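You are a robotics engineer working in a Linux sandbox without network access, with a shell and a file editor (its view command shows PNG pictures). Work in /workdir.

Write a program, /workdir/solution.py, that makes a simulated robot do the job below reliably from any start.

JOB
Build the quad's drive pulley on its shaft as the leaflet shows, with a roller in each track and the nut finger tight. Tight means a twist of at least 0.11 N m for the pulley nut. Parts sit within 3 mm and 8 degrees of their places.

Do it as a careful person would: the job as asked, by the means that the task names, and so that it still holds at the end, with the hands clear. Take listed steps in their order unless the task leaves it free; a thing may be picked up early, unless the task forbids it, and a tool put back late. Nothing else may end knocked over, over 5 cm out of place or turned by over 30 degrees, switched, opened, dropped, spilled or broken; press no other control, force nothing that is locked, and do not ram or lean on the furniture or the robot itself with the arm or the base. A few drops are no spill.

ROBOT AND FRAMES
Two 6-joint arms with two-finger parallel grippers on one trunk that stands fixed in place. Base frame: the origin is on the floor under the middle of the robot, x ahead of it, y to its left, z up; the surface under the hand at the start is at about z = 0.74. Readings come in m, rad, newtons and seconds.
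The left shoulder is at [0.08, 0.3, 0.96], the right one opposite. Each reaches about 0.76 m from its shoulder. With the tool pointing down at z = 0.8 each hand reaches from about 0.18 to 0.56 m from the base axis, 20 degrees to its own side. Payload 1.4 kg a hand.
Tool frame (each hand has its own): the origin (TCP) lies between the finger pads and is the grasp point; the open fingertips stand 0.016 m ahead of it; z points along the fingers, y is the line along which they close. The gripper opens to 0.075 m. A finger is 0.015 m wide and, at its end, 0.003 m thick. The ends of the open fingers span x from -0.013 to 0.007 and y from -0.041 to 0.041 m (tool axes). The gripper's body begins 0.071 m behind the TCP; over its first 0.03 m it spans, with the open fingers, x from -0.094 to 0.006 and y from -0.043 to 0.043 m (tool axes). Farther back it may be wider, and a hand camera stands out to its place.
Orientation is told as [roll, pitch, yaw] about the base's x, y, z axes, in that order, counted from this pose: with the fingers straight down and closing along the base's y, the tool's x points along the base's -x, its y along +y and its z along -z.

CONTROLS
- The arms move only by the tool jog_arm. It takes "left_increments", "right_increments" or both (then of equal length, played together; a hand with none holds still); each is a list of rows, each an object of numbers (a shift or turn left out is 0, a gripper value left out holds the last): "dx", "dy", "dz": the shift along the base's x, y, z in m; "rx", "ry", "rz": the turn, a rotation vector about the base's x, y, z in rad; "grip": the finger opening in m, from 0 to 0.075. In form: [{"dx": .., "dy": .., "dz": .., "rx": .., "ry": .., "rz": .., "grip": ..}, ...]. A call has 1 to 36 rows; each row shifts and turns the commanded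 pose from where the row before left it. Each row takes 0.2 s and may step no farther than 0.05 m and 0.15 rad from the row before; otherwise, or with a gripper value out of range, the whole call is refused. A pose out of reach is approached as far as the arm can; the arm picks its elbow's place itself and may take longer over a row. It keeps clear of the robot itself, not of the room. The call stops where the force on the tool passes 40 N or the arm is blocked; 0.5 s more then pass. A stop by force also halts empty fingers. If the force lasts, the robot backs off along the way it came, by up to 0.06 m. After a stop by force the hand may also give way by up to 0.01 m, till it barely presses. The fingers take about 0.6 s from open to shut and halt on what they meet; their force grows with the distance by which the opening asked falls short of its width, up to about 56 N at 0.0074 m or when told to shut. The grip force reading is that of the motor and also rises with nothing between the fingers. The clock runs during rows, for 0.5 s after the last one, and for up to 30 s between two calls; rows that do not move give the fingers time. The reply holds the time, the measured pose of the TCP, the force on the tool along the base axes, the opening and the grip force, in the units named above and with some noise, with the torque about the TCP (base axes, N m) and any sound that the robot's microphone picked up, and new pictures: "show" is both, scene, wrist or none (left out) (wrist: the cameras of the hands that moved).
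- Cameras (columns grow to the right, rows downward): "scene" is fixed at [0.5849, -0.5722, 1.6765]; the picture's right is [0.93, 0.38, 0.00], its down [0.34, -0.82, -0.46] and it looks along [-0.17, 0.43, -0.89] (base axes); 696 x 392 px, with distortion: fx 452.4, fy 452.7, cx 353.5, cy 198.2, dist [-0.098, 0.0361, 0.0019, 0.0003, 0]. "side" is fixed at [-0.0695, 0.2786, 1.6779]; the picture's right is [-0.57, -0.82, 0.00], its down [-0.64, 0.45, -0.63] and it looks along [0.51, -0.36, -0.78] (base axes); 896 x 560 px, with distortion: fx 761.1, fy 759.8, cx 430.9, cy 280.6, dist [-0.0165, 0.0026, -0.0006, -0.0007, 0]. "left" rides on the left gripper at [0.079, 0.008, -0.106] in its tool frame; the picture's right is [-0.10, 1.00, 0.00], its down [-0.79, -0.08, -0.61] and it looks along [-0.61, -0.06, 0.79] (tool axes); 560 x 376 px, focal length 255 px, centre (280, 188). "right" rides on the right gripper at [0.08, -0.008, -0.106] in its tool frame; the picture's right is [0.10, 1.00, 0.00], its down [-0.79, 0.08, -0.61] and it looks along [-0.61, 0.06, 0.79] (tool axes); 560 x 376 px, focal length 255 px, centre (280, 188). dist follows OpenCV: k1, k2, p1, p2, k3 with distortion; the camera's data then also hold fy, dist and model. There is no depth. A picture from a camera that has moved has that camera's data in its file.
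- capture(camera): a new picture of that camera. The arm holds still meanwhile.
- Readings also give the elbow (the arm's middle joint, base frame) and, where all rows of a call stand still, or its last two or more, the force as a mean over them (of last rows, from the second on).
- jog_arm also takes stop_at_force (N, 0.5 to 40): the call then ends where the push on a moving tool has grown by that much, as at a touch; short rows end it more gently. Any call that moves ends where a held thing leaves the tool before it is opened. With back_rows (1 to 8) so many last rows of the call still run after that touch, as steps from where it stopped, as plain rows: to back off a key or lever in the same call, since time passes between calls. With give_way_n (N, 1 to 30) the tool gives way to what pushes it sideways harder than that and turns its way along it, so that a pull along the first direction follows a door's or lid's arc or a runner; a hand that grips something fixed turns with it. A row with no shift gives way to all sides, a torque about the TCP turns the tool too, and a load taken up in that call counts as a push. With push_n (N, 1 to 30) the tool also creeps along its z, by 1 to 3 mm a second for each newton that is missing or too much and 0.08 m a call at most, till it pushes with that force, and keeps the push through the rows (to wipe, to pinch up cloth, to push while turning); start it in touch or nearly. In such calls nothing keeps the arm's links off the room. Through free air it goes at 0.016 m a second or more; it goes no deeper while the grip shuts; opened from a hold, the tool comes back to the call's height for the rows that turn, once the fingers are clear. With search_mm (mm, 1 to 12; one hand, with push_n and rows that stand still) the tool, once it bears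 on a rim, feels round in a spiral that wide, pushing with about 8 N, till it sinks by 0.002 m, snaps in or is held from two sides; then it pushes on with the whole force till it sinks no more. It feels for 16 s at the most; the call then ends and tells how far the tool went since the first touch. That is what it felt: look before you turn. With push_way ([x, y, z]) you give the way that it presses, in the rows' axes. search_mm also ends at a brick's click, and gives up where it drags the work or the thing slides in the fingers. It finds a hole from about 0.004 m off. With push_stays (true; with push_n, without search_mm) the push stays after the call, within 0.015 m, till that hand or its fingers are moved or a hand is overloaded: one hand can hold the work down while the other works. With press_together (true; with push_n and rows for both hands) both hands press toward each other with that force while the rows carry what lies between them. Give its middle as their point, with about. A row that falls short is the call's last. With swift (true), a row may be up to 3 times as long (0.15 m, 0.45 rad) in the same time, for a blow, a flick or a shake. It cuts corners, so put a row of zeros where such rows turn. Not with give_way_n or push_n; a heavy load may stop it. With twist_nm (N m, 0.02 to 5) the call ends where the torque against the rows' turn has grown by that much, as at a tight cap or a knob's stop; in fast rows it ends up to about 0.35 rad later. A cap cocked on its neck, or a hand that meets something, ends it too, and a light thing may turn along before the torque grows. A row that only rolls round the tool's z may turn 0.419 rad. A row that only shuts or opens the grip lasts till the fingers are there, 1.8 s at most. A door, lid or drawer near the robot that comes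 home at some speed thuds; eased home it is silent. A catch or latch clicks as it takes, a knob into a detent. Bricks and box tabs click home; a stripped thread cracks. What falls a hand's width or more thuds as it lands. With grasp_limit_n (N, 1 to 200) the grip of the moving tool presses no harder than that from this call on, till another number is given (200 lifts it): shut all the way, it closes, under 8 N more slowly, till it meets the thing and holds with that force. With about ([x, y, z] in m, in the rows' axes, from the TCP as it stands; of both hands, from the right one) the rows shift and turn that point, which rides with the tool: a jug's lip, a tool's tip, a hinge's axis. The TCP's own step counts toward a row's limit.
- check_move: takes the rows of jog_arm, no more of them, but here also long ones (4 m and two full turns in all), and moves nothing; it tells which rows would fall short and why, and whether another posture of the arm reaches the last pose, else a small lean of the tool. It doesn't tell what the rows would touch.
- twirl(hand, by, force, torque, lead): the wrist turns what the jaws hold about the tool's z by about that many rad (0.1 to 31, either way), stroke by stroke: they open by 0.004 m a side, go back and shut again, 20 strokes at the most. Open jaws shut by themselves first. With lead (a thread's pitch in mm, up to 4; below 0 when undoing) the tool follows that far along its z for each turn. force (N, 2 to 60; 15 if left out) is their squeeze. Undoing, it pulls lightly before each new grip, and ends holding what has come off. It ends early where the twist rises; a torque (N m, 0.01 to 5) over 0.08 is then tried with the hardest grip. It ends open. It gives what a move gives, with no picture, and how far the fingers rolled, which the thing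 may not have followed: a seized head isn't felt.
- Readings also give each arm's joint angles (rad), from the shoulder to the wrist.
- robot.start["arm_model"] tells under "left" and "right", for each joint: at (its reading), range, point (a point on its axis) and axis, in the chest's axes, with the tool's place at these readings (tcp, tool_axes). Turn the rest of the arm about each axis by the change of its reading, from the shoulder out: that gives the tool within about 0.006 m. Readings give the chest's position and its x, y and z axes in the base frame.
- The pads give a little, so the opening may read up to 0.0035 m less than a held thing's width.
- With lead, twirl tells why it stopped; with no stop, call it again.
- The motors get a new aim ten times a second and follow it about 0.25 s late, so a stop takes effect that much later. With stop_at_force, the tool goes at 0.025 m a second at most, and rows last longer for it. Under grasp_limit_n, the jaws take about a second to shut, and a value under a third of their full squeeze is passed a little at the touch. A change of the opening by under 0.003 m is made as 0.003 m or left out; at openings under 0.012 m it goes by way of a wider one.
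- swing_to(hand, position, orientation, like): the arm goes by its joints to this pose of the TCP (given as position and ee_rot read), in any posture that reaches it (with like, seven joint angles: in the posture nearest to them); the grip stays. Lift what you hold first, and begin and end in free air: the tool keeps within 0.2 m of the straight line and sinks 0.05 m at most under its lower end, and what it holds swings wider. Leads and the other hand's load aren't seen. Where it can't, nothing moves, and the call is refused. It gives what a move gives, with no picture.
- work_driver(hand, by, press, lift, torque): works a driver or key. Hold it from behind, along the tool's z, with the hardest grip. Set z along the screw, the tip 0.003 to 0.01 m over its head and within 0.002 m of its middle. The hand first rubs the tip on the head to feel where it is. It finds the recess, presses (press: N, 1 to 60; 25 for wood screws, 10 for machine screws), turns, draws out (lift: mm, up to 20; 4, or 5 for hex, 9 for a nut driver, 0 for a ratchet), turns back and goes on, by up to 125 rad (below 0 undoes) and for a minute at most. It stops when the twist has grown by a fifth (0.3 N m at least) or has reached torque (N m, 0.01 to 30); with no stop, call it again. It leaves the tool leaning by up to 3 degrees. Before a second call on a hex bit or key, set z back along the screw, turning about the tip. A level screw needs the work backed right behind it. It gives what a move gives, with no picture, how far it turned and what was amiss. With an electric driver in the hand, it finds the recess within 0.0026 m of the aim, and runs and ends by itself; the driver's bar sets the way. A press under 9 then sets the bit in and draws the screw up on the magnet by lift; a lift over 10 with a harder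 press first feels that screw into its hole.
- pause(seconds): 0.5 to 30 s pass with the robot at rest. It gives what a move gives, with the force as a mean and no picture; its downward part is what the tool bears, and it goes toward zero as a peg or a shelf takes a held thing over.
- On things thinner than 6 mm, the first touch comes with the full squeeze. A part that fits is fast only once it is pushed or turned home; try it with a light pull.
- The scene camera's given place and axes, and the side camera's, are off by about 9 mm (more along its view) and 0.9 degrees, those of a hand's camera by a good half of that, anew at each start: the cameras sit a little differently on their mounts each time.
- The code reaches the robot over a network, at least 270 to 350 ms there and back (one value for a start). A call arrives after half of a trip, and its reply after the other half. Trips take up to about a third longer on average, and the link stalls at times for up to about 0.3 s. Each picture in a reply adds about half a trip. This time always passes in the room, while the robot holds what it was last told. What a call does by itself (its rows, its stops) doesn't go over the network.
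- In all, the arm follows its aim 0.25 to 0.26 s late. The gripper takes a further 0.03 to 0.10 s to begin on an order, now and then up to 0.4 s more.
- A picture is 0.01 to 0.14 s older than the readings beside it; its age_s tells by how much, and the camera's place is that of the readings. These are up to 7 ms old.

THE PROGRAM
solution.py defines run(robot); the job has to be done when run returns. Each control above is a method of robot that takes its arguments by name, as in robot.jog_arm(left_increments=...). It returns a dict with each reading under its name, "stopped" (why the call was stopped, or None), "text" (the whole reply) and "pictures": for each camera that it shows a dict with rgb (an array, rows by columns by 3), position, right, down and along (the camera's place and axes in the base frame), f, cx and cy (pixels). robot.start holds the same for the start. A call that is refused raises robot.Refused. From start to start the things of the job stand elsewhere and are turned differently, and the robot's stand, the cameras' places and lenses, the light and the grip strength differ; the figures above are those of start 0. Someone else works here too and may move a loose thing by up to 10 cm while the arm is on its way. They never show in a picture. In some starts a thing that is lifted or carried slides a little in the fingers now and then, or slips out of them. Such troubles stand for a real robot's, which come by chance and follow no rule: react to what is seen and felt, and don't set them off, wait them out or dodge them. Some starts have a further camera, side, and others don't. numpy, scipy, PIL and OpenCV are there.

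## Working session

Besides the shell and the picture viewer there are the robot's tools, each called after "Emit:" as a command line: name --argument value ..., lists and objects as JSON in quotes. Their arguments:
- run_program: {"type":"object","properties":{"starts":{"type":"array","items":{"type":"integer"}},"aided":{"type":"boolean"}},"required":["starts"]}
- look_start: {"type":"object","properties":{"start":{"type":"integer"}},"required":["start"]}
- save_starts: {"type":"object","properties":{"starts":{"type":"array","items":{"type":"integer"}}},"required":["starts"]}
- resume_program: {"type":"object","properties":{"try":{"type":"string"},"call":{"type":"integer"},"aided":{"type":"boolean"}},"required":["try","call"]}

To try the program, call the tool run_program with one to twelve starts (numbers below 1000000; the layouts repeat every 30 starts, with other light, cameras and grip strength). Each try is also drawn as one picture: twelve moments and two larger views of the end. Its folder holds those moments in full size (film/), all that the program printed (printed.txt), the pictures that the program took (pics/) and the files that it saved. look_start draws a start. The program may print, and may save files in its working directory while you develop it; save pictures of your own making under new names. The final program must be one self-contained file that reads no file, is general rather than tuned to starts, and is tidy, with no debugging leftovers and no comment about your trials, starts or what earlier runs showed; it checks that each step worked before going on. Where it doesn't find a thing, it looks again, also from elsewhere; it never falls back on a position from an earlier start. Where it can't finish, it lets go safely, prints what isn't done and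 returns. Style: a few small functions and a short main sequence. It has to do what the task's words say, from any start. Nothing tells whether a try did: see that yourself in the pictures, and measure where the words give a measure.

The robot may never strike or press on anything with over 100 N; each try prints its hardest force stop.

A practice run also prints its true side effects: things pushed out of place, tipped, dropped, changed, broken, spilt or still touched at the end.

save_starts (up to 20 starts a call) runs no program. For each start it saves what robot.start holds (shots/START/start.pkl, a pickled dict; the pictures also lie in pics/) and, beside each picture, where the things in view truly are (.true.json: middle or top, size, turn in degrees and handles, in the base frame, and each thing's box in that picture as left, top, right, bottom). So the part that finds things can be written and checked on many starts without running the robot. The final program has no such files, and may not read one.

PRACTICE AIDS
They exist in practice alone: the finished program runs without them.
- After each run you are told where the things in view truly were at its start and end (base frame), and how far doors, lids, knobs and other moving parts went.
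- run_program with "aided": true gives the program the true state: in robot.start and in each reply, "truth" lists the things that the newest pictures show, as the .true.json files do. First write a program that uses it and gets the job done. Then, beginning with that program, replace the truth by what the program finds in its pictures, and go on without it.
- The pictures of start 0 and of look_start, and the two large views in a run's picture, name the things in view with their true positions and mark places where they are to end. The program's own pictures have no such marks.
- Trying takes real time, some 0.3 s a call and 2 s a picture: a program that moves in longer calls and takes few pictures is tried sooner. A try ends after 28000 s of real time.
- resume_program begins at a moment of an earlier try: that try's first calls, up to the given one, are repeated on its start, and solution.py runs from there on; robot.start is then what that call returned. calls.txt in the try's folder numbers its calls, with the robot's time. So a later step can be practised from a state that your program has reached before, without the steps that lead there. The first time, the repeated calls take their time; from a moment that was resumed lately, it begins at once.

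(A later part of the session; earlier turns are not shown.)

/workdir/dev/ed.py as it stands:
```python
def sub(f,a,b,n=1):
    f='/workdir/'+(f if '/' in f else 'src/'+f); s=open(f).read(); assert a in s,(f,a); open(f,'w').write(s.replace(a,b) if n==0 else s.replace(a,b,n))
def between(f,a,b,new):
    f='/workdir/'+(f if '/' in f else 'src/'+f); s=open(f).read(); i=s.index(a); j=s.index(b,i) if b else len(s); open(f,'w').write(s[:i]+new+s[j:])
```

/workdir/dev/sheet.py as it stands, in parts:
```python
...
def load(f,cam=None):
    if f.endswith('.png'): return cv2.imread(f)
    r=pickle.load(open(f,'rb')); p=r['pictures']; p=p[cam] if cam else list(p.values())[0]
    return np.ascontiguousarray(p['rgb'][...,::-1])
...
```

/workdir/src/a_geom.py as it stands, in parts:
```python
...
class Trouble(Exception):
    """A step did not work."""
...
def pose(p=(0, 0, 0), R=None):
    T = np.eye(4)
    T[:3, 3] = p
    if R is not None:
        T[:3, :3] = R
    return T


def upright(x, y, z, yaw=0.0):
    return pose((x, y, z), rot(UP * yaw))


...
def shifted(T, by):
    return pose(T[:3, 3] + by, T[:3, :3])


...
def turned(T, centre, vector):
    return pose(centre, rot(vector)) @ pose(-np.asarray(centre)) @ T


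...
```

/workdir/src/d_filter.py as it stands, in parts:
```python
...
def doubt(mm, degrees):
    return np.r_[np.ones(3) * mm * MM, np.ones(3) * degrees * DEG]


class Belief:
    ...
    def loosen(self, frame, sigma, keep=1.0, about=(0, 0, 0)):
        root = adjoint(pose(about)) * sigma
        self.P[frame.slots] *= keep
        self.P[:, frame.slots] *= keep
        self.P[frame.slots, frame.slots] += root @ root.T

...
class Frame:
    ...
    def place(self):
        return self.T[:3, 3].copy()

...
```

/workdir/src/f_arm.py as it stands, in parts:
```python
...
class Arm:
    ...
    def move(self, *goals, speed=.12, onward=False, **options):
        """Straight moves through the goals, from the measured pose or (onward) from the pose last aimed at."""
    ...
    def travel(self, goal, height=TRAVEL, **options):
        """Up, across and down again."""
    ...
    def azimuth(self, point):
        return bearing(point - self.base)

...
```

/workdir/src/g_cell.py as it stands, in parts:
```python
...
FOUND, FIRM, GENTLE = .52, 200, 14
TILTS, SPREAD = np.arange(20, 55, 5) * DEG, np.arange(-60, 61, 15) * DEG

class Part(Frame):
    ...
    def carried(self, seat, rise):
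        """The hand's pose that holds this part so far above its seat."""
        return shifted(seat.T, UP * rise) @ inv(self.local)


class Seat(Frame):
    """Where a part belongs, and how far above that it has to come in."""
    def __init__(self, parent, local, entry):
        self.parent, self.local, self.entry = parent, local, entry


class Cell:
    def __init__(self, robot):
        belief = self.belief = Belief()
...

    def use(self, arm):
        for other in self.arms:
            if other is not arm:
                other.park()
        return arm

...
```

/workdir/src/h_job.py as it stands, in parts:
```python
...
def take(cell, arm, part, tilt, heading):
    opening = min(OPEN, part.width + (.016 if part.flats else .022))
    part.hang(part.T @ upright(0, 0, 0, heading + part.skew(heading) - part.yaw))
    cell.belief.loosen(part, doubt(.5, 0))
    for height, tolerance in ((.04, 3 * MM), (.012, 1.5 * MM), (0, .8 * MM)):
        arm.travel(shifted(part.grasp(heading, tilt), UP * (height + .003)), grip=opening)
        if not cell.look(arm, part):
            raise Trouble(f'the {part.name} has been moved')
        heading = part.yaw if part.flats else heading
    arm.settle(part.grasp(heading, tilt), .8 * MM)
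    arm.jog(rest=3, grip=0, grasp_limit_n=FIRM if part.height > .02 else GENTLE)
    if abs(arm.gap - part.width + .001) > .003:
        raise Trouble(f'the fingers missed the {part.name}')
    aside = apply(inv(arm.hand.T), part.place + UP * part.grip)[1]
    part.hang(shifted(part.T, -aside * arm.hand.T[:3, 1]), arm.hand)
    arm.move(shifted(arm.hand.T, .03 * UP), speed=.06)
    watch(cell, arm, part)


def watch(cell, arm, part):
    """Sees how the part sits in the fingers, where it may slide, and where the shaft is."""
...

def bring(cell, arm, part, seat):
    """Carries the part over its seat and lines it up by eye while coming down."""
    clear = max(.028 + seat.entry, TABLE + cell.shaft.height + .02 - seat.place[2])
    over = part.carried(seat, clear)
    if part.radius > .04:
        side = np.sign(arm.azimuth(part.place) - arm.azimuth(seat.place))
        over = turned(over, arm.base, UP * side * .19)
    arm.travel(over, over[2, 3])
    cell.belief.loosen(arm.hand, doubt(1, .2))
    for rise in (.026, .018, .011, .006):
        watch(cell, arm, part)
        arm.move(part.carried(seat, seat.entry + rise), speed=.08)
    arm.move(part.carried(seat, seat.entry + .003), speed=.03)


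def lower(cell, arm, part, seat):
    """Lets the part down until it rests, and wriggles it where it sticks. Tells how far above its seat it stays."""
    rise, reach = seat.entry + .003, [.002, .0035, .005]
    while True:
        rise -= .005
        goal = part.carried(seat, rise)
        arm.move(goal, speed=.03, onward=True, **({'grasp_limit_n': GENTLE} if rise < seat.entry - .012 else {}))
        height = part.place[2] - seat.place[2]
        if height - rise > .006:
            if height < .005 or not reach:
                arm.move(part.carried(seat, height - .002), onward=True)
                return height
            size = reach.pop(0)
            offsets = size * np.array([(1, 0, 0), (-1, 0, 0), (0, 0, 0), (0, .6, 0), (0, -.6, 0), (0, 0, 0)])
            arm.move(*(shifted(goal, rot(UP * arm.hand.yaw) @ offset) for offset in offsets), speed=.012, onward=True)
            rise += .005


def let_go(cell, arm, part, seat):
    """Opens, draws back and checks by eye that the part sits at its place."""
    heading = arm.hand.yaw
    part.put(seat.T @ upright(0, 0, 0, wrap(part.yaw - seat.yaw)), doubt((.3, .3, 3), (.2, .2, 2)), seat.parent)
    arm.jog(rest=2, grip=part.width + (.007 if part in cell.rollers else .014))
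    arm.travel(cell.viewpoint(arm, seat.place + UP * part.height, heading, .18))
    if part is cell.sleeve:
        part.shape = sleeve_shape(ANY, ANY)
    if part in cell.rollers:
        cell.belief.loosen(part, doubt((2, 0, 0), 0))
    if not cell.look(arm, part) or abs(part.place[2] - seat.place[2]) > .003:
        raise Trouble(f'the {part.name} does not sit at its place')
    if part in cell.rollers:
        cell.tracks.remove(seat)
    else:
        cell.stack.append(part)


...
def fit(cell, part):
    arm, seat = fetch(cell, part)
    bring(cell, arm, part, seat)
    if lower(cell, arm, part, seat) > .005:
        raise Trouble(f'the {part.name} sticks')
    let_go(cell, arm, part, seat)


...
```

```bash
cd /workdir && cat > solution.py <<'E'
import numpy as np
def run(robot):
    u=np.array([np.cos(.71),np.sin(.71),0]); v=np.array([-u[1],u[0],0]); p0=np.array(robot.start['right_position'])
    def go(tag,rows,n):
        out=[]
        for k in range(n):
            r=robot.jog_arm(right_increments=rows); d=(np.array(r['right_position'])-p0)*1000; out.append(f'{d@v:.1f}/{d@u:.1f}/{d[2]:.1f}')
        print(tag,*out)
    go('still',[{}],8); go('up',[{'dz':.012}]*2,1); go('1mm',[{'dz':-.001}],22); go('5mm',[{'dz':-.005}],3)
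    go('lat',[{'dx':v[0]*.0003,'dy':v[1]*.0003}],10); go('lat-',[{'dx':-v[0]*.0003,'dy':-v[1]*.0003}],10)
E
```

```text
(no output)
```

Emit:
resume_program --try "019_start4" --call 242

```text
start 4: the program ran to its end; ended at 392 s after 54 calls; force stops 0; side effects: cv roller is still touched; picture: runs/021_start4/film.png
truly, at the start (base frame, m): finned sheave middle [0.341, 0.144, 0.755], turned 167.0 degrees; pulley sleeve middle [0.581, 0.346, 0.76], turned 115.0 degrees; sliding sheave middle [0.614, 0.235, 0.759], turned -114.0 degrees; roller weight middle [0.455, -0.031, 0.757], turned 0.0 degrees; roller weight middle [0.455, -0.075, 0.757], turned 0.0 degrees; roller weight middle [0.455, -0.119, 0.757], turned 0.0 degrees; roller weight middle [0.499, -0.031, 0.757], turned 0.0 degrees; roller weight middle [0.499, -0.075, 0.757], turned 0.0 degrees; roller weight middle [0.499, -0.119, 0.757], turned 0.0 degrees; ramp plate middle [0.642, -0.013, 0.752], turned -32.0 degrees; pulley washer middle [0.468, -0.197, 0.758], turned -90.0 degrees; pulley nut middle [0.468, -0.253, 0.761], turned -90.0 degrees
truly, at the end (base frame, m): finned sheave middle [0.498, 0.1, 0.777], turned 167.0 degrees; pulley sleeve middle [0.498, 0.1, 0.812], turned 89.0 degrees; sliding sheave middle [0.499, 0.101, 0.811], turned -80.0 degrees; roller weight middle [0.455, -0.031, 0.757], turned 0.0 degrees; roller weight middle [0.455, -0.075, 0.757], turned 0.0 degrees; roller weight middle [0.477, 0.085, 0.835], turned 39.0 degrees; roller weight middle [0.499, -0.031, 0.757], turned 0.0 degrees; roller weight middle [0.499, -0.075, 0.757], turned 0.0 degrees; roller weight middle [0.503, 0.075, 0.815], turned -80.0 degrees; ramp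 plate middle [0.642, -0.013, 0.752], turned -32.0 degrees; pulley washer middle [0.468, -0.197, 0.758], turned -90.0 degrees; pulley nut middle [0.468, -0.253, 0.761], turned -90.0 degrees; pulley leaflet middle [0.837, 0.322, 0.873], turned -87.0 degrees
still 1.1/-0.1/-0.6 1.1/-0.2/-0.6 1.1/-0.2/-0.7 1.1/-0.2/-0.7 1.1/-0.2/-0.8 1.1/-0.2/-0.8 1.2/-0.3/-0.9 1.2/-0.3/-0.9
up 1.9/-1.6/15.7
1mm 0.9/-0.6/17.3 0.8/-0.3/17.1 1.5/-0.2/17.2 -0.1/0.6/18.0 1.4/0.7/16.8 0.7/0.1/14.4 1.1/0.4/15.0 1.6/-0.2/12.7 2.1/-0.4/11.7 1.2/0.3/11.7 2.3/0.5/11.8 1.5/0.7/10.4 1.3/0.7/9.4 1.7/0.4/7.9 1.5/0.6/7.5 0.4/1.1/7.2 1.1/0.2/5.7 1.2/0.9/5.5 1.6/1.1/4.2 1.1/0.2/1.4 1.2/0.5/1.7 1.5/0.5/0.3
5mm 2.2/1.0/-4.2 1.2/1.3/-8.8 1.5/0.4/-14.6
lat 1.5/0.4/-14.6 1.4/0.3/-14.7 2.9/-0.1/-16.3 2.3/-0.0/-16.0 2.3/-0.0/-16.0 2.3/-0.0/-16.0 3.0/-0.0/-15.8 2.8/0.0/-16.0 3.4/0.0/-15.9 3.4/0.0/-15.9
lat- 3.4/0.0/-15.9 3.5/-0.0/-15.9 3.2/-0.0/-16.1 3.2/-0.0/-16.1 3.2/-0.0/-16.1 3.2/-0.0/-16.1 3.0/0.1/-16.4 2.8/0.0/-16.1 2.8/0.0/-16.1 1.8/0.2/-15.9
```

```bash
cd /workdir && PYTHONPATH=dev python - <<'E'
from ed import *
between('h_job.py','def bring(','def let_go(','''def bring(cell, arm, part, seat):
    """Carries the part over its seat. A wide one stops short at first, where it does not hide the shaft."""
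    over = part.carried(seat, max(.028 + seat.entry, TABLE + cell.shaft.height + .02 - seat.place[2]))
    if part.radius > .04:
        side = np.sign(arm.azimuth(part.place) - arm.azimuth(seat.place))
        over = turned(over, arm.base, UP * side * .19)
    arm.travel(over, over[2, 3])
    cell.belief.loosen(arm.hand, doubt(1, .2))
    line_up(cell, arm, part, seat, (.026, .018))


def line_up(cell, arm, part, seat, rises):
    for rise in rises:
        watch(cell, arm, part)
        arm.move(part.carried(seat, seat.entry + rise), speed=.08)


def lower(cell, arm, part, seat):
    """Lets the part down until it rests, and wriggles it where it sticks. Tells how far above its seat it stays."""
    rise, reach = seat.entry + .003, [] if part in cell.rollers else [.002, .0035, .005]
    arm.move(part.carried(seat, rise), speed=.03)
    while True:
        rise -= .005
        goal = part.carried(seat, rise)
        arm.move(goal, speed=.03, onward=True, **({'grasp_limit_n': GENTLE} if rise < seat.entry - .012 else {}))
        height = part.place[2] - seat.place[2]
        if height - rise > .006:
            if height < .005 or not reach:
                arm.move(part.carried(seat, height - .002), onward=True)
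                return height
            size = reach.pop(0)
            offsets = size * np.array([(1, 0, 0), (-1, 0, 0), (0, 0, 0), (0, .6, 0), (0, -.6, 0), (0, 0, 0)])
            arm.move(*(shifted(goal, rot(UP * arm.hand.yaw) @ offset) for offset in offsets), speed=.012, onward=True)
            rise += .005


def insert(cell, arm, part, seat):
    """Sets the part in. Where it stays high, it is lifted and tried again a little way round the shaft."""
    for nudge in NUDGES:
        target = Seat(seat.parent, upright(0, 0, 0, nudge) @ seat.local, seat.entry)
        line_up(cell, arm, part, target, (.011, .006))
        if lower(cell, arm, part, target) < .005:
            return
        arm.move(part.carried(target, seat.entry + .022), speed=.05, onward=True)
        cell.jostle()
    raise Trouble(f'the {part.name} sticks')


''')
sub('h_job.py','''    if lower(cell, arm, part, seat) > .005:
        raise Trouble(f'the {part.name} sticks')
''','''    insert(cell, arm, part, seat)
''')
sub('h_job.py','''    arm.jog(rest=2, grip=part.width + (.007''','''    cell.jostle()
    arm.jog(rest=2, grip=part.width + (.007''')
sub('g_cell.py','''    def use(self, arm):''','''    def jostle(self):
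        """The sliding sheave sits loose and may have shifted or turned at a touch."""
        if self.sliding in self.stack:
            self.belief.loosen(self.sliding, doubt((.3, .3, 0), (0, 0, 1.5)))

    def use(self, arm):''')
sub('g_cell.py','''TILTS, SPREAD =''','''NUDGES = np.array([0, 0, 1, -1, 0, 2, -2, 1, -1, 3, -3, 0]) * 1.2 * DEG
TILTS, SPREAD =''')
E
dev/rs 016 roller 4 2
```

```text
1111 solution.py
016_start4 209
209 286.2 s jog_arm
```

Emit:
resume_program --try "016_start4" --call 209 --aided true

```text
start 4: the program ran to its end; ended at 462 s after 141 calls; force stops 0; side effects: cv roller is still touched; picture: runs/022_start4/film.png
truly, at the start (base frame, m): finned sheave middle [0.341, 0.144, 0.755], turned 167.0 degrees; pulley sleeve middle [0.581, 0.346, 0.76], turned 115.0 degrees; sliding sheave middle [0.614, 0.235, 0.759], turned -114.0 degrees; roller weight middle [0.455, -0.031, 0.757], turned 0.0 degrees; roller weight middle [0.455, -0.075, 0.757], turned 0.0 degrees; roller weight middle [0.455, -0.119, 0.757], turned 0.0 degrees; roller weight middle [0.499, -0.031, 0.757], turned 0.0 degrees; roller weight middle [0.499, -0.075, 0.757], turned 0.0 degrees; roller weight middle [0.499, -0.119, 0.757], turned 0.0 degrees; ramp plate middle [0.642, -0.013, 0.752], turned -32.0 degrees; pulley washer middle [0.468, -0.197, 0.758], turned -90.0 degrees; pulley nut middle [0.468, -0.253, 0.761], turned -90.0 degrees
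truly, at the end (base frame, m): finned sheave middle [0.498, 0.1, 0.777], turned 167.0 degrees; pulley sleeve middle [0.498, 0.1, 0.812], turned 89.0 degrees; sliding sheave middle [0.498, 0.1, 0.811], turned -80.0 degrees; roller weight middle [0.455, -0.031, 0.757], turned 0.0 degrees; roller weight middle [0.455, -0.075, 0.757], turned 0.0 degrees; roller weight middle [0.476, 0.08, 0.844], turned 41.0 degrees; roller weight middle [0.499, -0.031, 0.757], turned 0.0 degrees; roller weight middle [0.499, -0.075, 0.757], turned 0.0 degrees; roller weight middle [0.503, 0.075, 0.815], turned -80.0 degrees; ramp plate middle [0.642, -0.013, 0.752], turned -32.0 degrees; pulley washer middle [0.468, -0.197, 0.758], turned -90.0 degrees; pulley nut middle [0.468, -0.253, 0.761], turned -90.0 degrees; pulley leaflet middle [0.837, 0.322, 0.873], turned -87.0 degrees
<run_path>.Trouble: the roller sticks
```

```bash
cd /workdir && dev/lg 022 'PLAN roller .458.3' | sed 's/_r\///; s/lag\[[^]]*\] //; s/Tz.* g/g/' | grep -A1000 'bring' | grep 'lower\|watch' | awk '{ if ($0 ~ /lower/) {last=$0} else { if(last!="") {print last; last=""; print $0} } }' | cut -c1-190
```

```text
(no output)
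```

View /workdir/runs/022_start4/film.png

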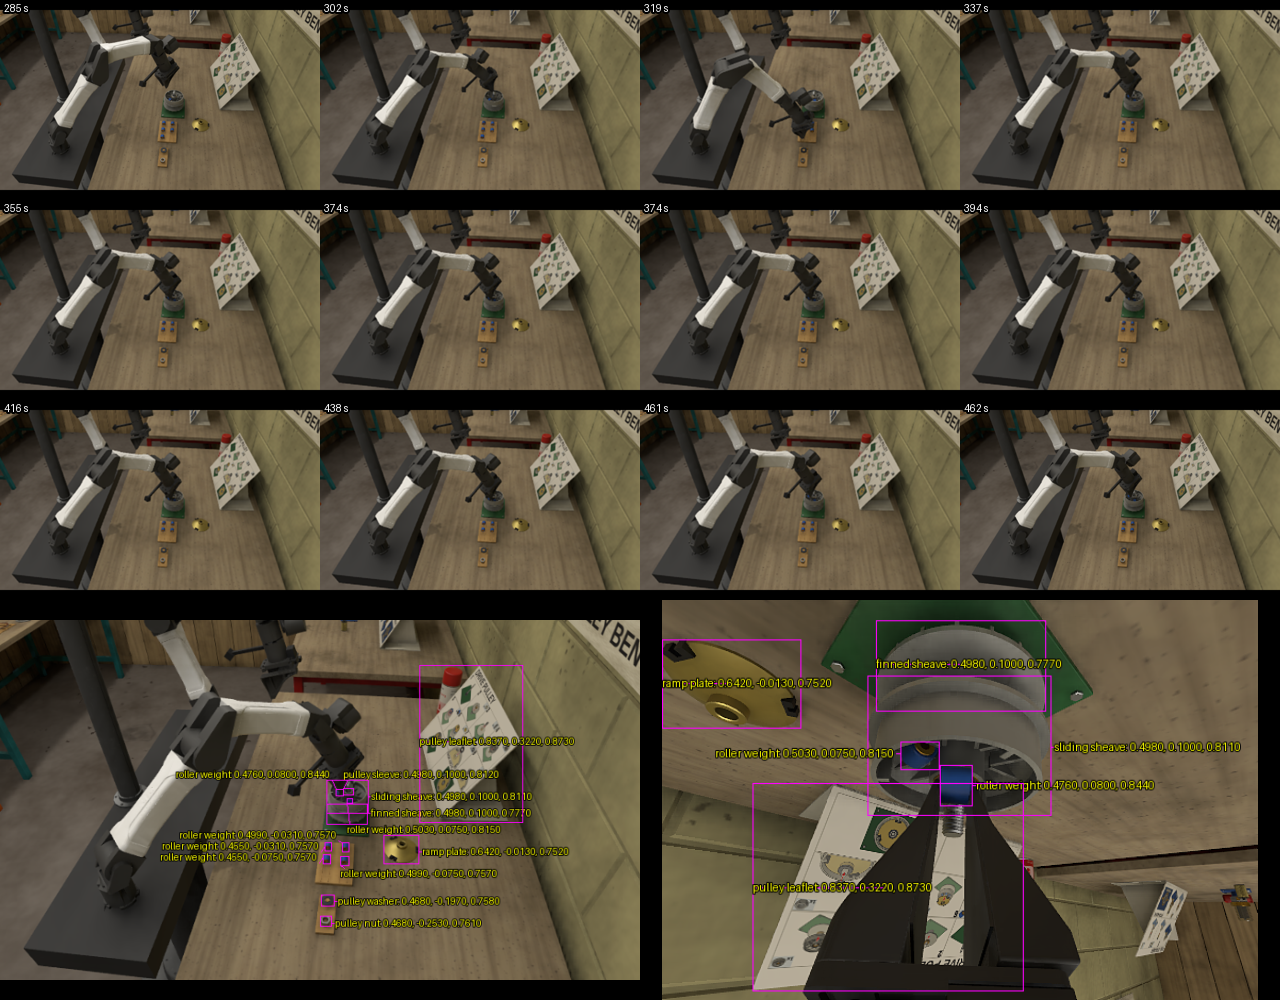

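```bash
cd /workdir && grep -n PLAN runs/022_start4/log.txt; grep 'lower\|watch' runs/022_start4/log.txt | sed 's/_r\///; s/insert\///; s/lag\[[^]]*\] //; s/Tz.* g/g/' | awk '{ if ($0 ~ /lower/) {last=$0} else { if(last!="") {print last; last=""; print $0} } }' | cut -c1-170 | sed 's/line_up.watch: sha[^s]*//'; grep lower runs/022_start4/log.txt | head -12 | cut -c1-140
```

```text
5:PLAN roller [457.7 -115.7 747.3] none
19:PLAN roller [458.1 -115.9 747.3] right [30.0 0.7 40.7]
251 346s r lower d[0.0 0.0 4.7] Fz1 g13.2/16 roll[-21.7 -16.2 76.6] 0.5 
  v12 c253 sli 0.36 [-0.9 -0.1 53.5] l0.1 y70.8 err[-2.1 5.0 1.3] t0 y-80.0
259 355s r lower d[0.0 0.0 4.7] Fz0 g13.2/16 roll[-22.5 -17.5 80.7] 0.2 
  v14 c261 sli 0.38 [-0.9 0.0 53.5] l0.1 y70.6 err[-2.1 5.1 1.3] t0 y-80.0
268 365s r lower d[-0.0 0.0 4.2] Fz-1 g13.2/15 roll[-19.8 -17.7 76.8] 0.6 
  v16 c270 sli 0.39 [-1.1 0.1 53.5] l0.1 y70.7 err[-2.2 5.3 1.3] t0 y-80.0
277 375s r lower d[0.0 0.0 4.7] Fz1 g13.2/15 roll[-21.5 -14.2 76.3] 0.5 
  v18 c279 sli 0.35 [-1.1 0.1 53.5] l0.1 y70.8 err[-2.2 5.3 1.3] t0 y-80.0
286 386s r lower d[0.0 0.0 4.5] Fz2 g13.2/15 roll[-20.8 -16.4 76.2] 0.5 
  v20 c288 sli 0.36 [-1.0 0.2 53.5] l0.1 y70.7 err[-2.2 5.4 1.3] t0 y-80.0
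296 398s r lower d[0.0 0.0 8.7] Fz-1 g13.2/15 roll[-20.2 -17.0 75.6] 0.8 
  v22 c298 sli 0.37 [-1.0 0.1 53.5] l0.1 y70.6 err[-2.3 5.3 1.3] t0 y-80.0
305 408s r lower d[0.0 0.0 4.6] Fz-0 g13.2/16 roll[-22.3 -15.4 76.5] 0.9 
  v24 c307 sli 0.37 [-1.0 0.2 53.5] l0.1 y70.7 err[-2.2 5.4 1.3] t0 y-80.0
314 419s r lower d[0.0 0.0 4.4] Fz1 g13.2/16 roll[-20.6 -16.9 75.9] 0.5 
  v26 c316 sli 0.38 [-1.0 0.1 53.5] l0.1 y70.8 err[-2.3 5.4 1.3] t0 y-80.0
323 430s r lower d[0.0 0.0 4.1] Fz-1 g13.2/15 roll[-22.1 -16.5 75.9] 0.4 
  v28 c325 sli 0.39 [-1.1 0.2 53.5] l0.2 y70.8 err[-2.4 5.5 1.3] t0 y-80.0
332 440s r lower d[0.0 0.0 4.5] Fz1 g13.2/15 roll[-19.0 -17.8 76.3] 0.7 
  v30 c334 sli 0.37 [-0.9 -0.0 53.5] l0.2 y70.7 err[-2.2 5.4 1.3] t0 y-80.0
341 451s r lower d[0.0 0.0 4.3] Fz-1 g13.2/15 roll[-22.1 -15.1 76.2] 0.4 
  v32 c343 sli 0.37 [-1.1 0.2 53.5] l0.2 y70.7 err[-2.4 5.6 1.3] t0 y-80.0
248 342s r insert/lower d[-1.3 -1.3 -5.8] lag[-1.0 0.3 -1.0 0.1 0.1 0.3] Fz-1 Tz-0.06 g13.2/15 roll[-23.0 -18.2 78.3] 0.2 
249 344s r insert/lower d[-0.0 -0.0 -5.0] lag[0.0 0.5 1.7 0.2 0.0 0.3] Fz1 Tz-0.07 g13.2/15 roll[-21.9 -17.9 76.0] 0.2 
250 345s r insert/lower d[0.0 -0.0 -5.0] lag[0.2 2.1 6.7 0.4 -0.3 0.4] Fz4 Tz0.02 g13.2/16 roll[-21.7 -16.2 76.1] 0.5 
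251 346s r insert/lower d[0.0 0.0 4.7] lag[0.2 2.1 2.5 0.4 -0.3 0.4] Fz1 Tz-0.02 g13.2/16 roll[-21.7 -16.2 76.6] 0.5 
257 353s r insert/lower d[-0.2 1.1 -3.6] lag[1.1 0.2 3.9 0.2 -0.3 -0.2] Fz1 Tz0.02 g13.2/15 roll[-20.9 -18.0 83.3] 0.3 
258 354s r insert/lower d[-0.0 -0.0 -5.0] lag[1.8 1.3 6.6 0.5 -0.5 -0.1] Fz2 Tz-0.04 g13.2/15 roll[-20.2 -16.8 81.1] 0.6 
259 355s r insert/lower d[0.0 0.0 4.7] lag[-0.4 0.7 1.6 0.2 -0.1 0.1] Fz0 Tz-0.03 g13.2/16 roll[-22.5 -17.5 80.7] 0.2 
265 362s r insert/lower d[0.2 1.1 -4.0] lag[1.0 0.1 4.0 0.3 -0.3 0.1] Fz-0 Tz-0.03 g13.2/16 roll[-20.7 -18.4 83.3] 0.3 
266 363s r insert/lower d[-0.0 0.0 -5.0] lag[0.9 0.6 4.5 0.5 -0.5 0.2] Fz0 Tz-0.03 g13.2/16 roll[-20.7 -17.8 79.0] 0.6 
267 364s r insert/lower d[-0.0 0.0 -5.0] lag[1.5 0.8 6.1 0.6 -0.5 0.1] Fz0 Tz0.04 g13.2/15 roll[-20.0 -17.6 75.6] 0.6 
268 365s r insert/lower d[-0.0 0.0 4.2] lag[1.7 0.6 3.1 0.5 -0.5 0.2] Fz-1 Tz-0.03 g13.2/15 roll[-19.8 -17.7 76.8] 0.6 
274 372s r insert/lower d[-1.6 -0.3 -9.2] lag[-1.0 1.6 1.3 0.0 -0.1 -0.1] Fz1 Tz0.01 g13.2/15 roll[-23.6 -16.1 80.7] 0.0 
```

```bash
cd /workdir && cat > dev/t6.py <<'E'
import pickle,glob,sys,numpy as np
np.set_printoptions(suppress=True,precision=1)
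rows=[]
for f in sorted(glob.glob(f'runs/{sys.argv[1]}*/d*.pkl')):
    d=pickle.load(open(f,'rb'))
    if 'line_up' not in d['who']: continue
    R=max([T for n,T in d['all'] if n=='roller'],key=lambda T:T[2,3]); S=[T for n,T in d['all'] if n.startswith('slid')][0]
    tr=max([t for t in d['truth'] if 'roller' in t['name']],key=lambda t:t['centre'][2]); ts=[t for t in d['truth'] if 'slid' in t['name']][0]
    h=np.arctan2(R[1,0],R[0,0]); u=np.array([[np.cos(h),np.sin(h),0],[-np.sin(h),np.cos(h),0],[0,0,1]])
    e=u@(R[:3,3]+[0,0,.009]-S[:3,3]-[0,0,.019])*1000; t=u@(np.array(tr['centre'])-ts['centre'])*1000
    rows.append(e-t); print(f[-7:-4],e,t,tr['yaw'],tr['tilt'],ts['centre'],ts['yaw'],round(np.degrees(h),1))
print(np.mean(rows,0),np.std(rows,0))
E
python dev/t6.py 022 | awk 'NR%3==1 || NR>24'; python dev/t6.py 016
```

```text
008 [-24.8  -3.   82.9] [-25.4  -2.3  83. ] 35.0 90 [0.498, 0.1, 0.811] -80.0 39.9
011 [-28.5  -0.3  24. ] [-29.1  -0.   24. ] 37.0 90 [0.498, 0.1, 0.811] -80.0 40.8
014 [-28.6   1.5  30. ] [-29.3   2.8  30. ] 40.0 90 [0.498, 0.1, 0.811] -80.0 40.8
017 [-26.9  -1.6  26.8] [-27.7  -0.3  27. ] 43.0 90 [0.498, 0.1, 0.811] -80.0 40.0
020 [-30.8  -0.5  24.2] [-31.2   0.6  24. ] 40.0 90 [0.498, 0.1, 0.811] -80.0 41.0
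023 [-26.5  -3.7  27.3] [-26.7  -3.   27. ] 41.0 90 [0.498, 0.1, 0.811] -80.0 38.7
026 [-30.6  -1.8  25. ] [-31.1  -0.3  25. ] 40.0 90 [0.498, 0.1, 0.811] -80.0 41.8
029 [-25.9   4.2  29.3] [-27.    5.3  29. ] 44.0 90 [0.498, 0.1, 0.811] -80.0 44.1
032 [-29.4   0.4  27. ] [-30.2   1.5  27. ] 38.0 90 [0.498, 0.1, 0.811] -80.0 37.0
033 [-26.6   4.   27. ] [-27.3   4.9  27. ] 38.0 90 [0.498, 0.1, 0.811] -80.0 40.4
[ 0.7 -1.   0.1] [0.2 0.3 0.3]
nan nan
numpy/_core/fromnumeric.py:3860: RuntimeWarning: Mean of empty slice.
  return _methods._mean(a, axis=axis, dtype=dtype,
numpy/_core/_methods.py:144: RuntimeWarning: invalid value encountered in scalar divide
  ret = ret.dtype.type(ret / rcount)
numpy/_core/_methods.py:222: RuntimeWarning: Degrees of freedom <= 0 for slice
  ret = _var(a, axis=axis, dtype=dtype, out=out, ddof=ddof,
numpy/_core/_methods.py:180: RuntimeWarning: invalid value encountered in divide
  arrmean = um.true_divide(arrmean, div, out=arrmean,
numpy/_core/_methods.py:214: RuntimeWarning: invalid value encountered in scalar divide
  ret = ret.dtype.type(ret / rcount)
```

```bash
cd /workdir && PYTHONPATH=dev python - <<'E'
from ed import *
between('h_job.py','def lower(','def let_go(','''def lower(cell, arm, part, seat, rise=None):
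    """Lets the part down until it rests, and wriggles it where it sticks. Tells how far above its seat it stays."""
    if rise is None:
        line_up(cell, arm, part, seat, (.011, .006))
        rise = seat.entry + .003
        arm.move(part.carried(seat, rise), speed=.03)
    reach = [] if part in cell.rollers else [.002, .0035, .005]
    while True:
        rise, before = rise - .005, part.place[2] - seat.place[2]
        goal = part.carried(seat, rise)
        arm.move(goal, speed=.03, onward=True, **({'grasp_limit_n': GENTLE} if rise < seat.entry - .012 else {}))
        height = part.place[2] - seat.place[2]
        if height - rise > .006 and before - height < .002:
            if height < .005 or not reach:
                arm.move(part.carried(seat, height - .002), onward=True)
                return height
            size = reach.pop(0)
            offsets = size * np.array([(1, 0, 0), (-1, 0, 0), (0, 0, 0), (0, .6, 0), (0, -.6, 0), (0, 0, 0)])
            arm.move(*(shifted(goal, rot(UP * arm.hand.yaw) @ offset) for offset in offsets), speed=.012, onward=True)
            rise += .005


def tuck(cell, arm, roller, track):
    """Dips one end of a roller into its track, moves that end against the wall there and levels the roller."""
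    height = lower(cell, arm, roller, track.varied(4 * DEG, DIP))
    arm.move(roller.carried(track.varied(-7 * DEG, DIP), height - .004),
             roller.carried(track.varied(-7 * DEG), height - .006), speed=.025, onward=True)
    cell.jostle(5)
    return lower(cell, arm, roller, track.varied(-5 * DEG), height - .006)


def insert(cell, arm, part, seat):
    """Sets the part in. Where it stays high, it is lifted and tried again a little way round the shaft."""
    for nudge in NUDGES:
        height = (tuck if part in cell.rollers else lower)(cell, arm, part, seat.varied(nudge))
        cell.jostle(1.5)
        if height < .005:
            return
        arm.move(shifted(arm.aimed_at, UP * (seat.entry + .024 - height)), speed=.05, onward=True)
    raise Trouble(f'the {part.name} sticks')


'''.replace('arm.aimed_at','arm.hand.T'))
sub('h_job.py','''    cell.jostle()
    arm.jog(rest=2, grip=part.width''','''    arm.jog(rest=2, grip=part.width''')
sub('g_cell.py','def jostle(self):','def jostle(self, degrees):')
sub('g_cell.py','(0, 0, 1.5)))','(0, 0, degrees)))')
sub('g_cell.py','''self.parent, self.local, self.entry = parent, local, entry
''','''self.parent, self.local, self.entry = parent, local, entry

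    def varied(self, turn, roll=0.0):
        return Seat(self.parent, upright(0, 0, 0, turn) @ self.local @ pose(R=rot([-roll, 0, 0])), self.entry)
''')
sub('g_cell.py','NUDGES = np.array([0, 0, 1, -1, 0, 2, -2, 1, -1, 3, -3, 0]) * 1.2 * DEG','NUDGES, DIP = np.array([0, 1, -1, 0, 2, -2, 3, -3]) * 1.2 * DEG, 17 * DEG')
E
dev/rs 016 roller 4 2
```

```text
1124 solution.py
016_start4 209
209 286.2 s jog_arm
```

Emit:
resume_program --try "016_start4" --call 209 --aided true

```text
start 4: the program ran to its end; ended at 700 s after 282 calls; force stops 0; side effects: none; picture: runs/023_start4/film.png
truly, at the start (base frame, m): finned sheave middle [0.341, 0.144, 0.755], turned 167.0 degrees; pulley sleeve middle [0.581, 0.346, 0.76], turned 115.0 degrees; sliding sheave middle [0.614, 0.235, 0.759], turned -114.0 degrees; roller weight middle [0.455, -0.031, 0.757], turned 0.0 degrees; roller weight middle [0.455, -0.075, 0.757], turned 0.0 degrees; roller weight middle [0.455, -0.119, 0.757], turned 0.0 degrees; roller weight middle [0.499, -0.031, 0.757], turned 0.0 degrees; roller weight middle [0.499, -0.075, 0.757], turned 0.0 degrees; roller weight middle [0.499, -0.119, 0.757], turned 0.0 degrees; ramp plate middle [0.642, -0.013, 0.752], turned -32.0 degrees; pulley washer middle [0.468, -0.197, 0.758], turned -90.0 degrees; pulley nut middle [0.468, -0.253, 0.761], turned -90.0 degrees
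truly, at the end (base frame, m): finned sheave middle [0.498, 0.1, 0.777], turned 167.0 degrees; pulley sleeve middle [0.498, 0.1, 0.812], turned 120.0 degrees; sliding sheave middle [0.499, 0.101, 0.811], turned 161.0 degrees; roller weight middle [0.503, 0.074, 0.815], turned 101.0 degrees; roller weight middle [0.478, 0.083, 0.815], turned -140.0 degrees; roller weight middle [0.493, 0.126, 0.815], turned -79.0 degrees; roller weight middle [0.523, 0.092, 0.815], turned -19.0 degrees; roller weight middle [0.518, 0.117, 0.815], turned -139.0 degrees; roller weight middle [0.473, 0.109, 0.815], turned 161.0 degrees; ramp plate middle [0.642, -0.013, 0.752], turned -32.0 degrees; pulley washer middle [0.468, -0.197, 0.758], turned -90.0 degrees; pulley nut middle [0.468, -0.253, 0.761], turned -90.0 degrees; pulley leaflet middle [0.837, 0.322, 0.873], turned -87.0 degrees
<run_path>.Trouble: the ramp plate has been moved
```

```bash
cd /workdir && grep 'tuck\|PLAN' runs/023_start4/log.txt | grep -v line_up | sed 's/_r\///; s/insert\///; s/lag\[[^]]*\] //; s/Tz.* g[0-9.\/]*//' | cut -c1-100 | sed -n '1,36p'; grep let_go: runs/023_start4/log.txt | sed 's/.*| sli/sli/'; dev/lg 023 'SAVED ramp'
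```

```text
PLAN roller [457.7 -115.7 747.3] none
PLAN roller [458.2 -115.9 747.3] right [30.0 0.4 40.5]
251 346s r tuck/lower d[0.1 -0.3 -3.0] Fz-0  roll[-21.3 -19.9 77.2] 17.0 
252 347s r tuck/lower d[-0.0 -0.0 -5.0] Fz1  roll[-20.1 -19.7 75.3] 17.0 
253 348s r tuck/lower d[-0.0 -0.0 -5.0] Fz3  roll[-19.6 -19.2 75.2] 17.0 
254 349s r tuck/lower d[-0.0 -0.0 -5.0] Fz6  roll[-19.2 -19.1 74.5] 17.2 
255 350s r tuck/lower d[0.0 0.0 8.1] Fz-2  roll[-18.8 -19.6 75.5] 17.2 
256 354s r tuck d[0.6 0.3 -1.3]rz-11 Fz1  roll[-21.4 -16.1 70.4] 1.2 
257 355s r tuck/lower d[0.5 -1.0 -5.1] Fz6  roll[-20.5 -16.5 69.6] 0.8 
258 356s r tuck/lower d[0.0 0.0 4.1] Fz1  roll[-21.0 -16.1 70.4] 0.8 
PLAN roller [501.5 -71.2 747.7] none
PLAN roller [501.4 -71.2 747.7] right [30.0 -0.8 38.7]
301 420s r tuck/lower d[0.6 -0.1 -2.6] Fz0  roll[-20.8 -19.6 79.7] 17.1 
302 421s r tuck/lower d[-0.0 -0.0 -5.0] Fz1  roll[-20.1 -18.7 75.4] 17.0 
303 422s r tuck/lower d[-0.0 -0.0 -5.0] Fz2  roll[-19.4 -17.6 74.5] 17.0 
304 423s r tuck/lower d[-0.0 -0.0 -5.0] Fz3  roll[-18.9 -17.9 74.3] 17.0 
305 424s r tuck/lower d[0.0 0.0 8.0] Fz1  roll[-19.2 -18.4 74.9] 17.0 
306 428s r tuck d[0.5 0.3 -1.3]rz-11 Fz2  roll[-20.5 -15.8 70.4] 1.3 
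307 429s r tuck/lower d[0.6 -1.0 -5.1] Fz4  roll[-20.9 -14.4 70.5] 1.2 
308 430s r tuck/lower d[0.0 0.0 5.2] Fz1  roll[-20.3 -15.4 70.3] 0.9 
PLAN roller [500.4 -27.5 748.0] none
PLAN roller [500.3 -27.6 748.0] right [30.0 -0.1 45.6]
349 491s r tuck/lower d[-0.1 -0.5 -4.9] Fz-1  roll[-17.6 -21.3 81.4] 16.8 
350 492s r tuck/lower d[-0.0 -0.0 -5.0] Fz0  roll[-17.4 -21.8 77.5] 16.8 
351 493s r tuck/lower d[-0.0 -0.0 -5.0] Fz0  roll[-18.0 -19.8 75.6] 16.9 
352 494s r tuck/lower d[0.0 0.0 4.4] Fz-1  roll[-18.1 -20.9 76.1] 16.9 
353 498s r tuck d[0.6 0.3 -1.3]rz-11 Fz0  roll[-18.3 -18.3 72.7] 1.1 
354 499s r tuck/lower d[0.5 -0.9 -5.2] Fz1  roll[-19.8 -16.6 71.5] 1.0 
355 500s r tuck/lower d[0.0 0.0 4.8] Fz-1  roll[-18.9 -18.1 71.2] 1.0 
PLAN roller [455.6 -28.6 747.9] none
PLAN roller [455.5 -28.6 747.9] right [30.0 -0.0 39.6]
397 562s r tuck/lower d[-1.8 0.2 -3.1] Fz0  roll[-23.6 -19.6 75.1] 16.9 
398 563s r tuck/lower d[0.0 -0.0 -5.0] Fz0  roll[-22.1 -18.0 74.5] 16.8 
399 564s r tuck/lower d[-0.0 -0.0 -5.0] Fz1  roll[-21.4 -17.5 73.0] 16.9 
400 565s r tuck/lower d[-0.0 -0.0 -5.0] Fz3  roll[-20.6 -17.3 73.2] 16.9 
401 566s r tuck/lower d[0.0 0.0 7.0] Fz-0  roll[-20.8 -17.2 73.6] 16.9 
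sli 0.41 y64.7 err[-2.5 4.3 1.3] t0 y-86.0 | rol 0.67 [-22.8 -15.5 69.3] l0.1 y30.8 err[-3.0 2.7 3.1] t90 y34.0
sli 0.42 y-235.6 err[-2.7 4.4 1.3] t0 y-27.0 | rol 0.66 [-22.2 -15.7 68.5] l0.1 y29.8 err[-2.8 3.1 2.3] t90 y33.0
sli 0.41 y-167.5 err[-2.1 3.5 1.2] t0 y41.0 | rol 0.65 [-20.4 -18.5 68.0] l0.1 y39.1 err[-2.2 3.0 1.8] t90 y-137.0
sli 0.42 y-115.8 err[-2.7 3.5 1.2] t0 y93.0 | rol 0.69 [-23.6 -15.3 68.4] l0.1 y30.8 err[-2.5 3.0 2.2] t90 y33.0
sli 0.39 y-47.9 err[-3.1 3.0 1.2] t0 y161.0 | rol 0.69 [-20.2 -18.5 67.9] l0.1 y36.8 err[-2.3 2.6 1.8] t90 y-140.0
SAVED ramp plate 482
483 689s r inspect/travel d[125.5 -114.0 -42.0]rz-15 lag[-1.6 -1.4 5.1 0.2 -0.2 -0.2] Fz-3 Tz0.02 g21.1/0 
  v65 c484 _r/inspect: fin 0.00 | sle 0.00 | sli 0.42 y-47.9 err[-3.4 2.9 1.2] t0 y161.0 | ram 0.34 [640.1 -8.4 740.1] l0.2 y-1.7 err[-1.9 4.6 0.6] t0 y-32.0
PLAN ramp plate [640.1 -8.4 740.1] right [50.0 11.7 85.4]
485 693s r take/travel d[64.8 47.1 -4.5]rz-14 lag[0.3 0.6 2.1 0.4 -0.1 0.2] Fz1 Tz0.11 g21.1/0 
486 694s r take/travel d[-0.3 -0.2 -87.3] lag[1.7 0.4 0.1 -0.0 0.0 0.2] Fz2 Tz0.00 g48.2/0 
  v66 c487 _r/take: ram 0.40 [640.2 -8.1 740.3] l0.2 y-1.5 err[-1.7 4.9 0.8] t0 y-32.0
488 696s r take/travel d[-1.4 0.3 -27.6] lag[0.1 -0.0 -1.0 -0.2 0.1 0.0] Fz-1 Tz0.12 g48.2/0 
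  v67 c489 _r/take: ram 0.19 [640.3 -8.1 740.3] l0.2 y-1.5 err[-1.7 4.9 0.8] t0 y-32.0
490 699s r take/travel d[0.3 0.6 -9.6] lag[0.2 0.2 2.0 -0.1 -0.0 -0.0] Fz-2 Tz-0.01 g48.2/0 
  v68 c491 _r/take: ram(NO) 0.11 [640.3 -8.1 740.3] l0.2 y-1.5 err[-1.7 4.9 0.8] t0 y-32.0
TROUBLE the ramp plate has been moved _r/take
  File "solution.py", line 1116, in run
  File "solution.py", line 1124, in _r
  File "solution.py", line 1112, in _fitp
  File "solution.py", line 1028, in fit
  File "solution.py", line 1019, in fetch
  File "solution.py", line 882, in take
<run_path>.Trouble: the ramp plate has been moved
```

```bash
cd /workdir && dev/vs '023*' "(160,90,410,270)" 2 1.2 65 66 67 68
```

```text
(no output)
```

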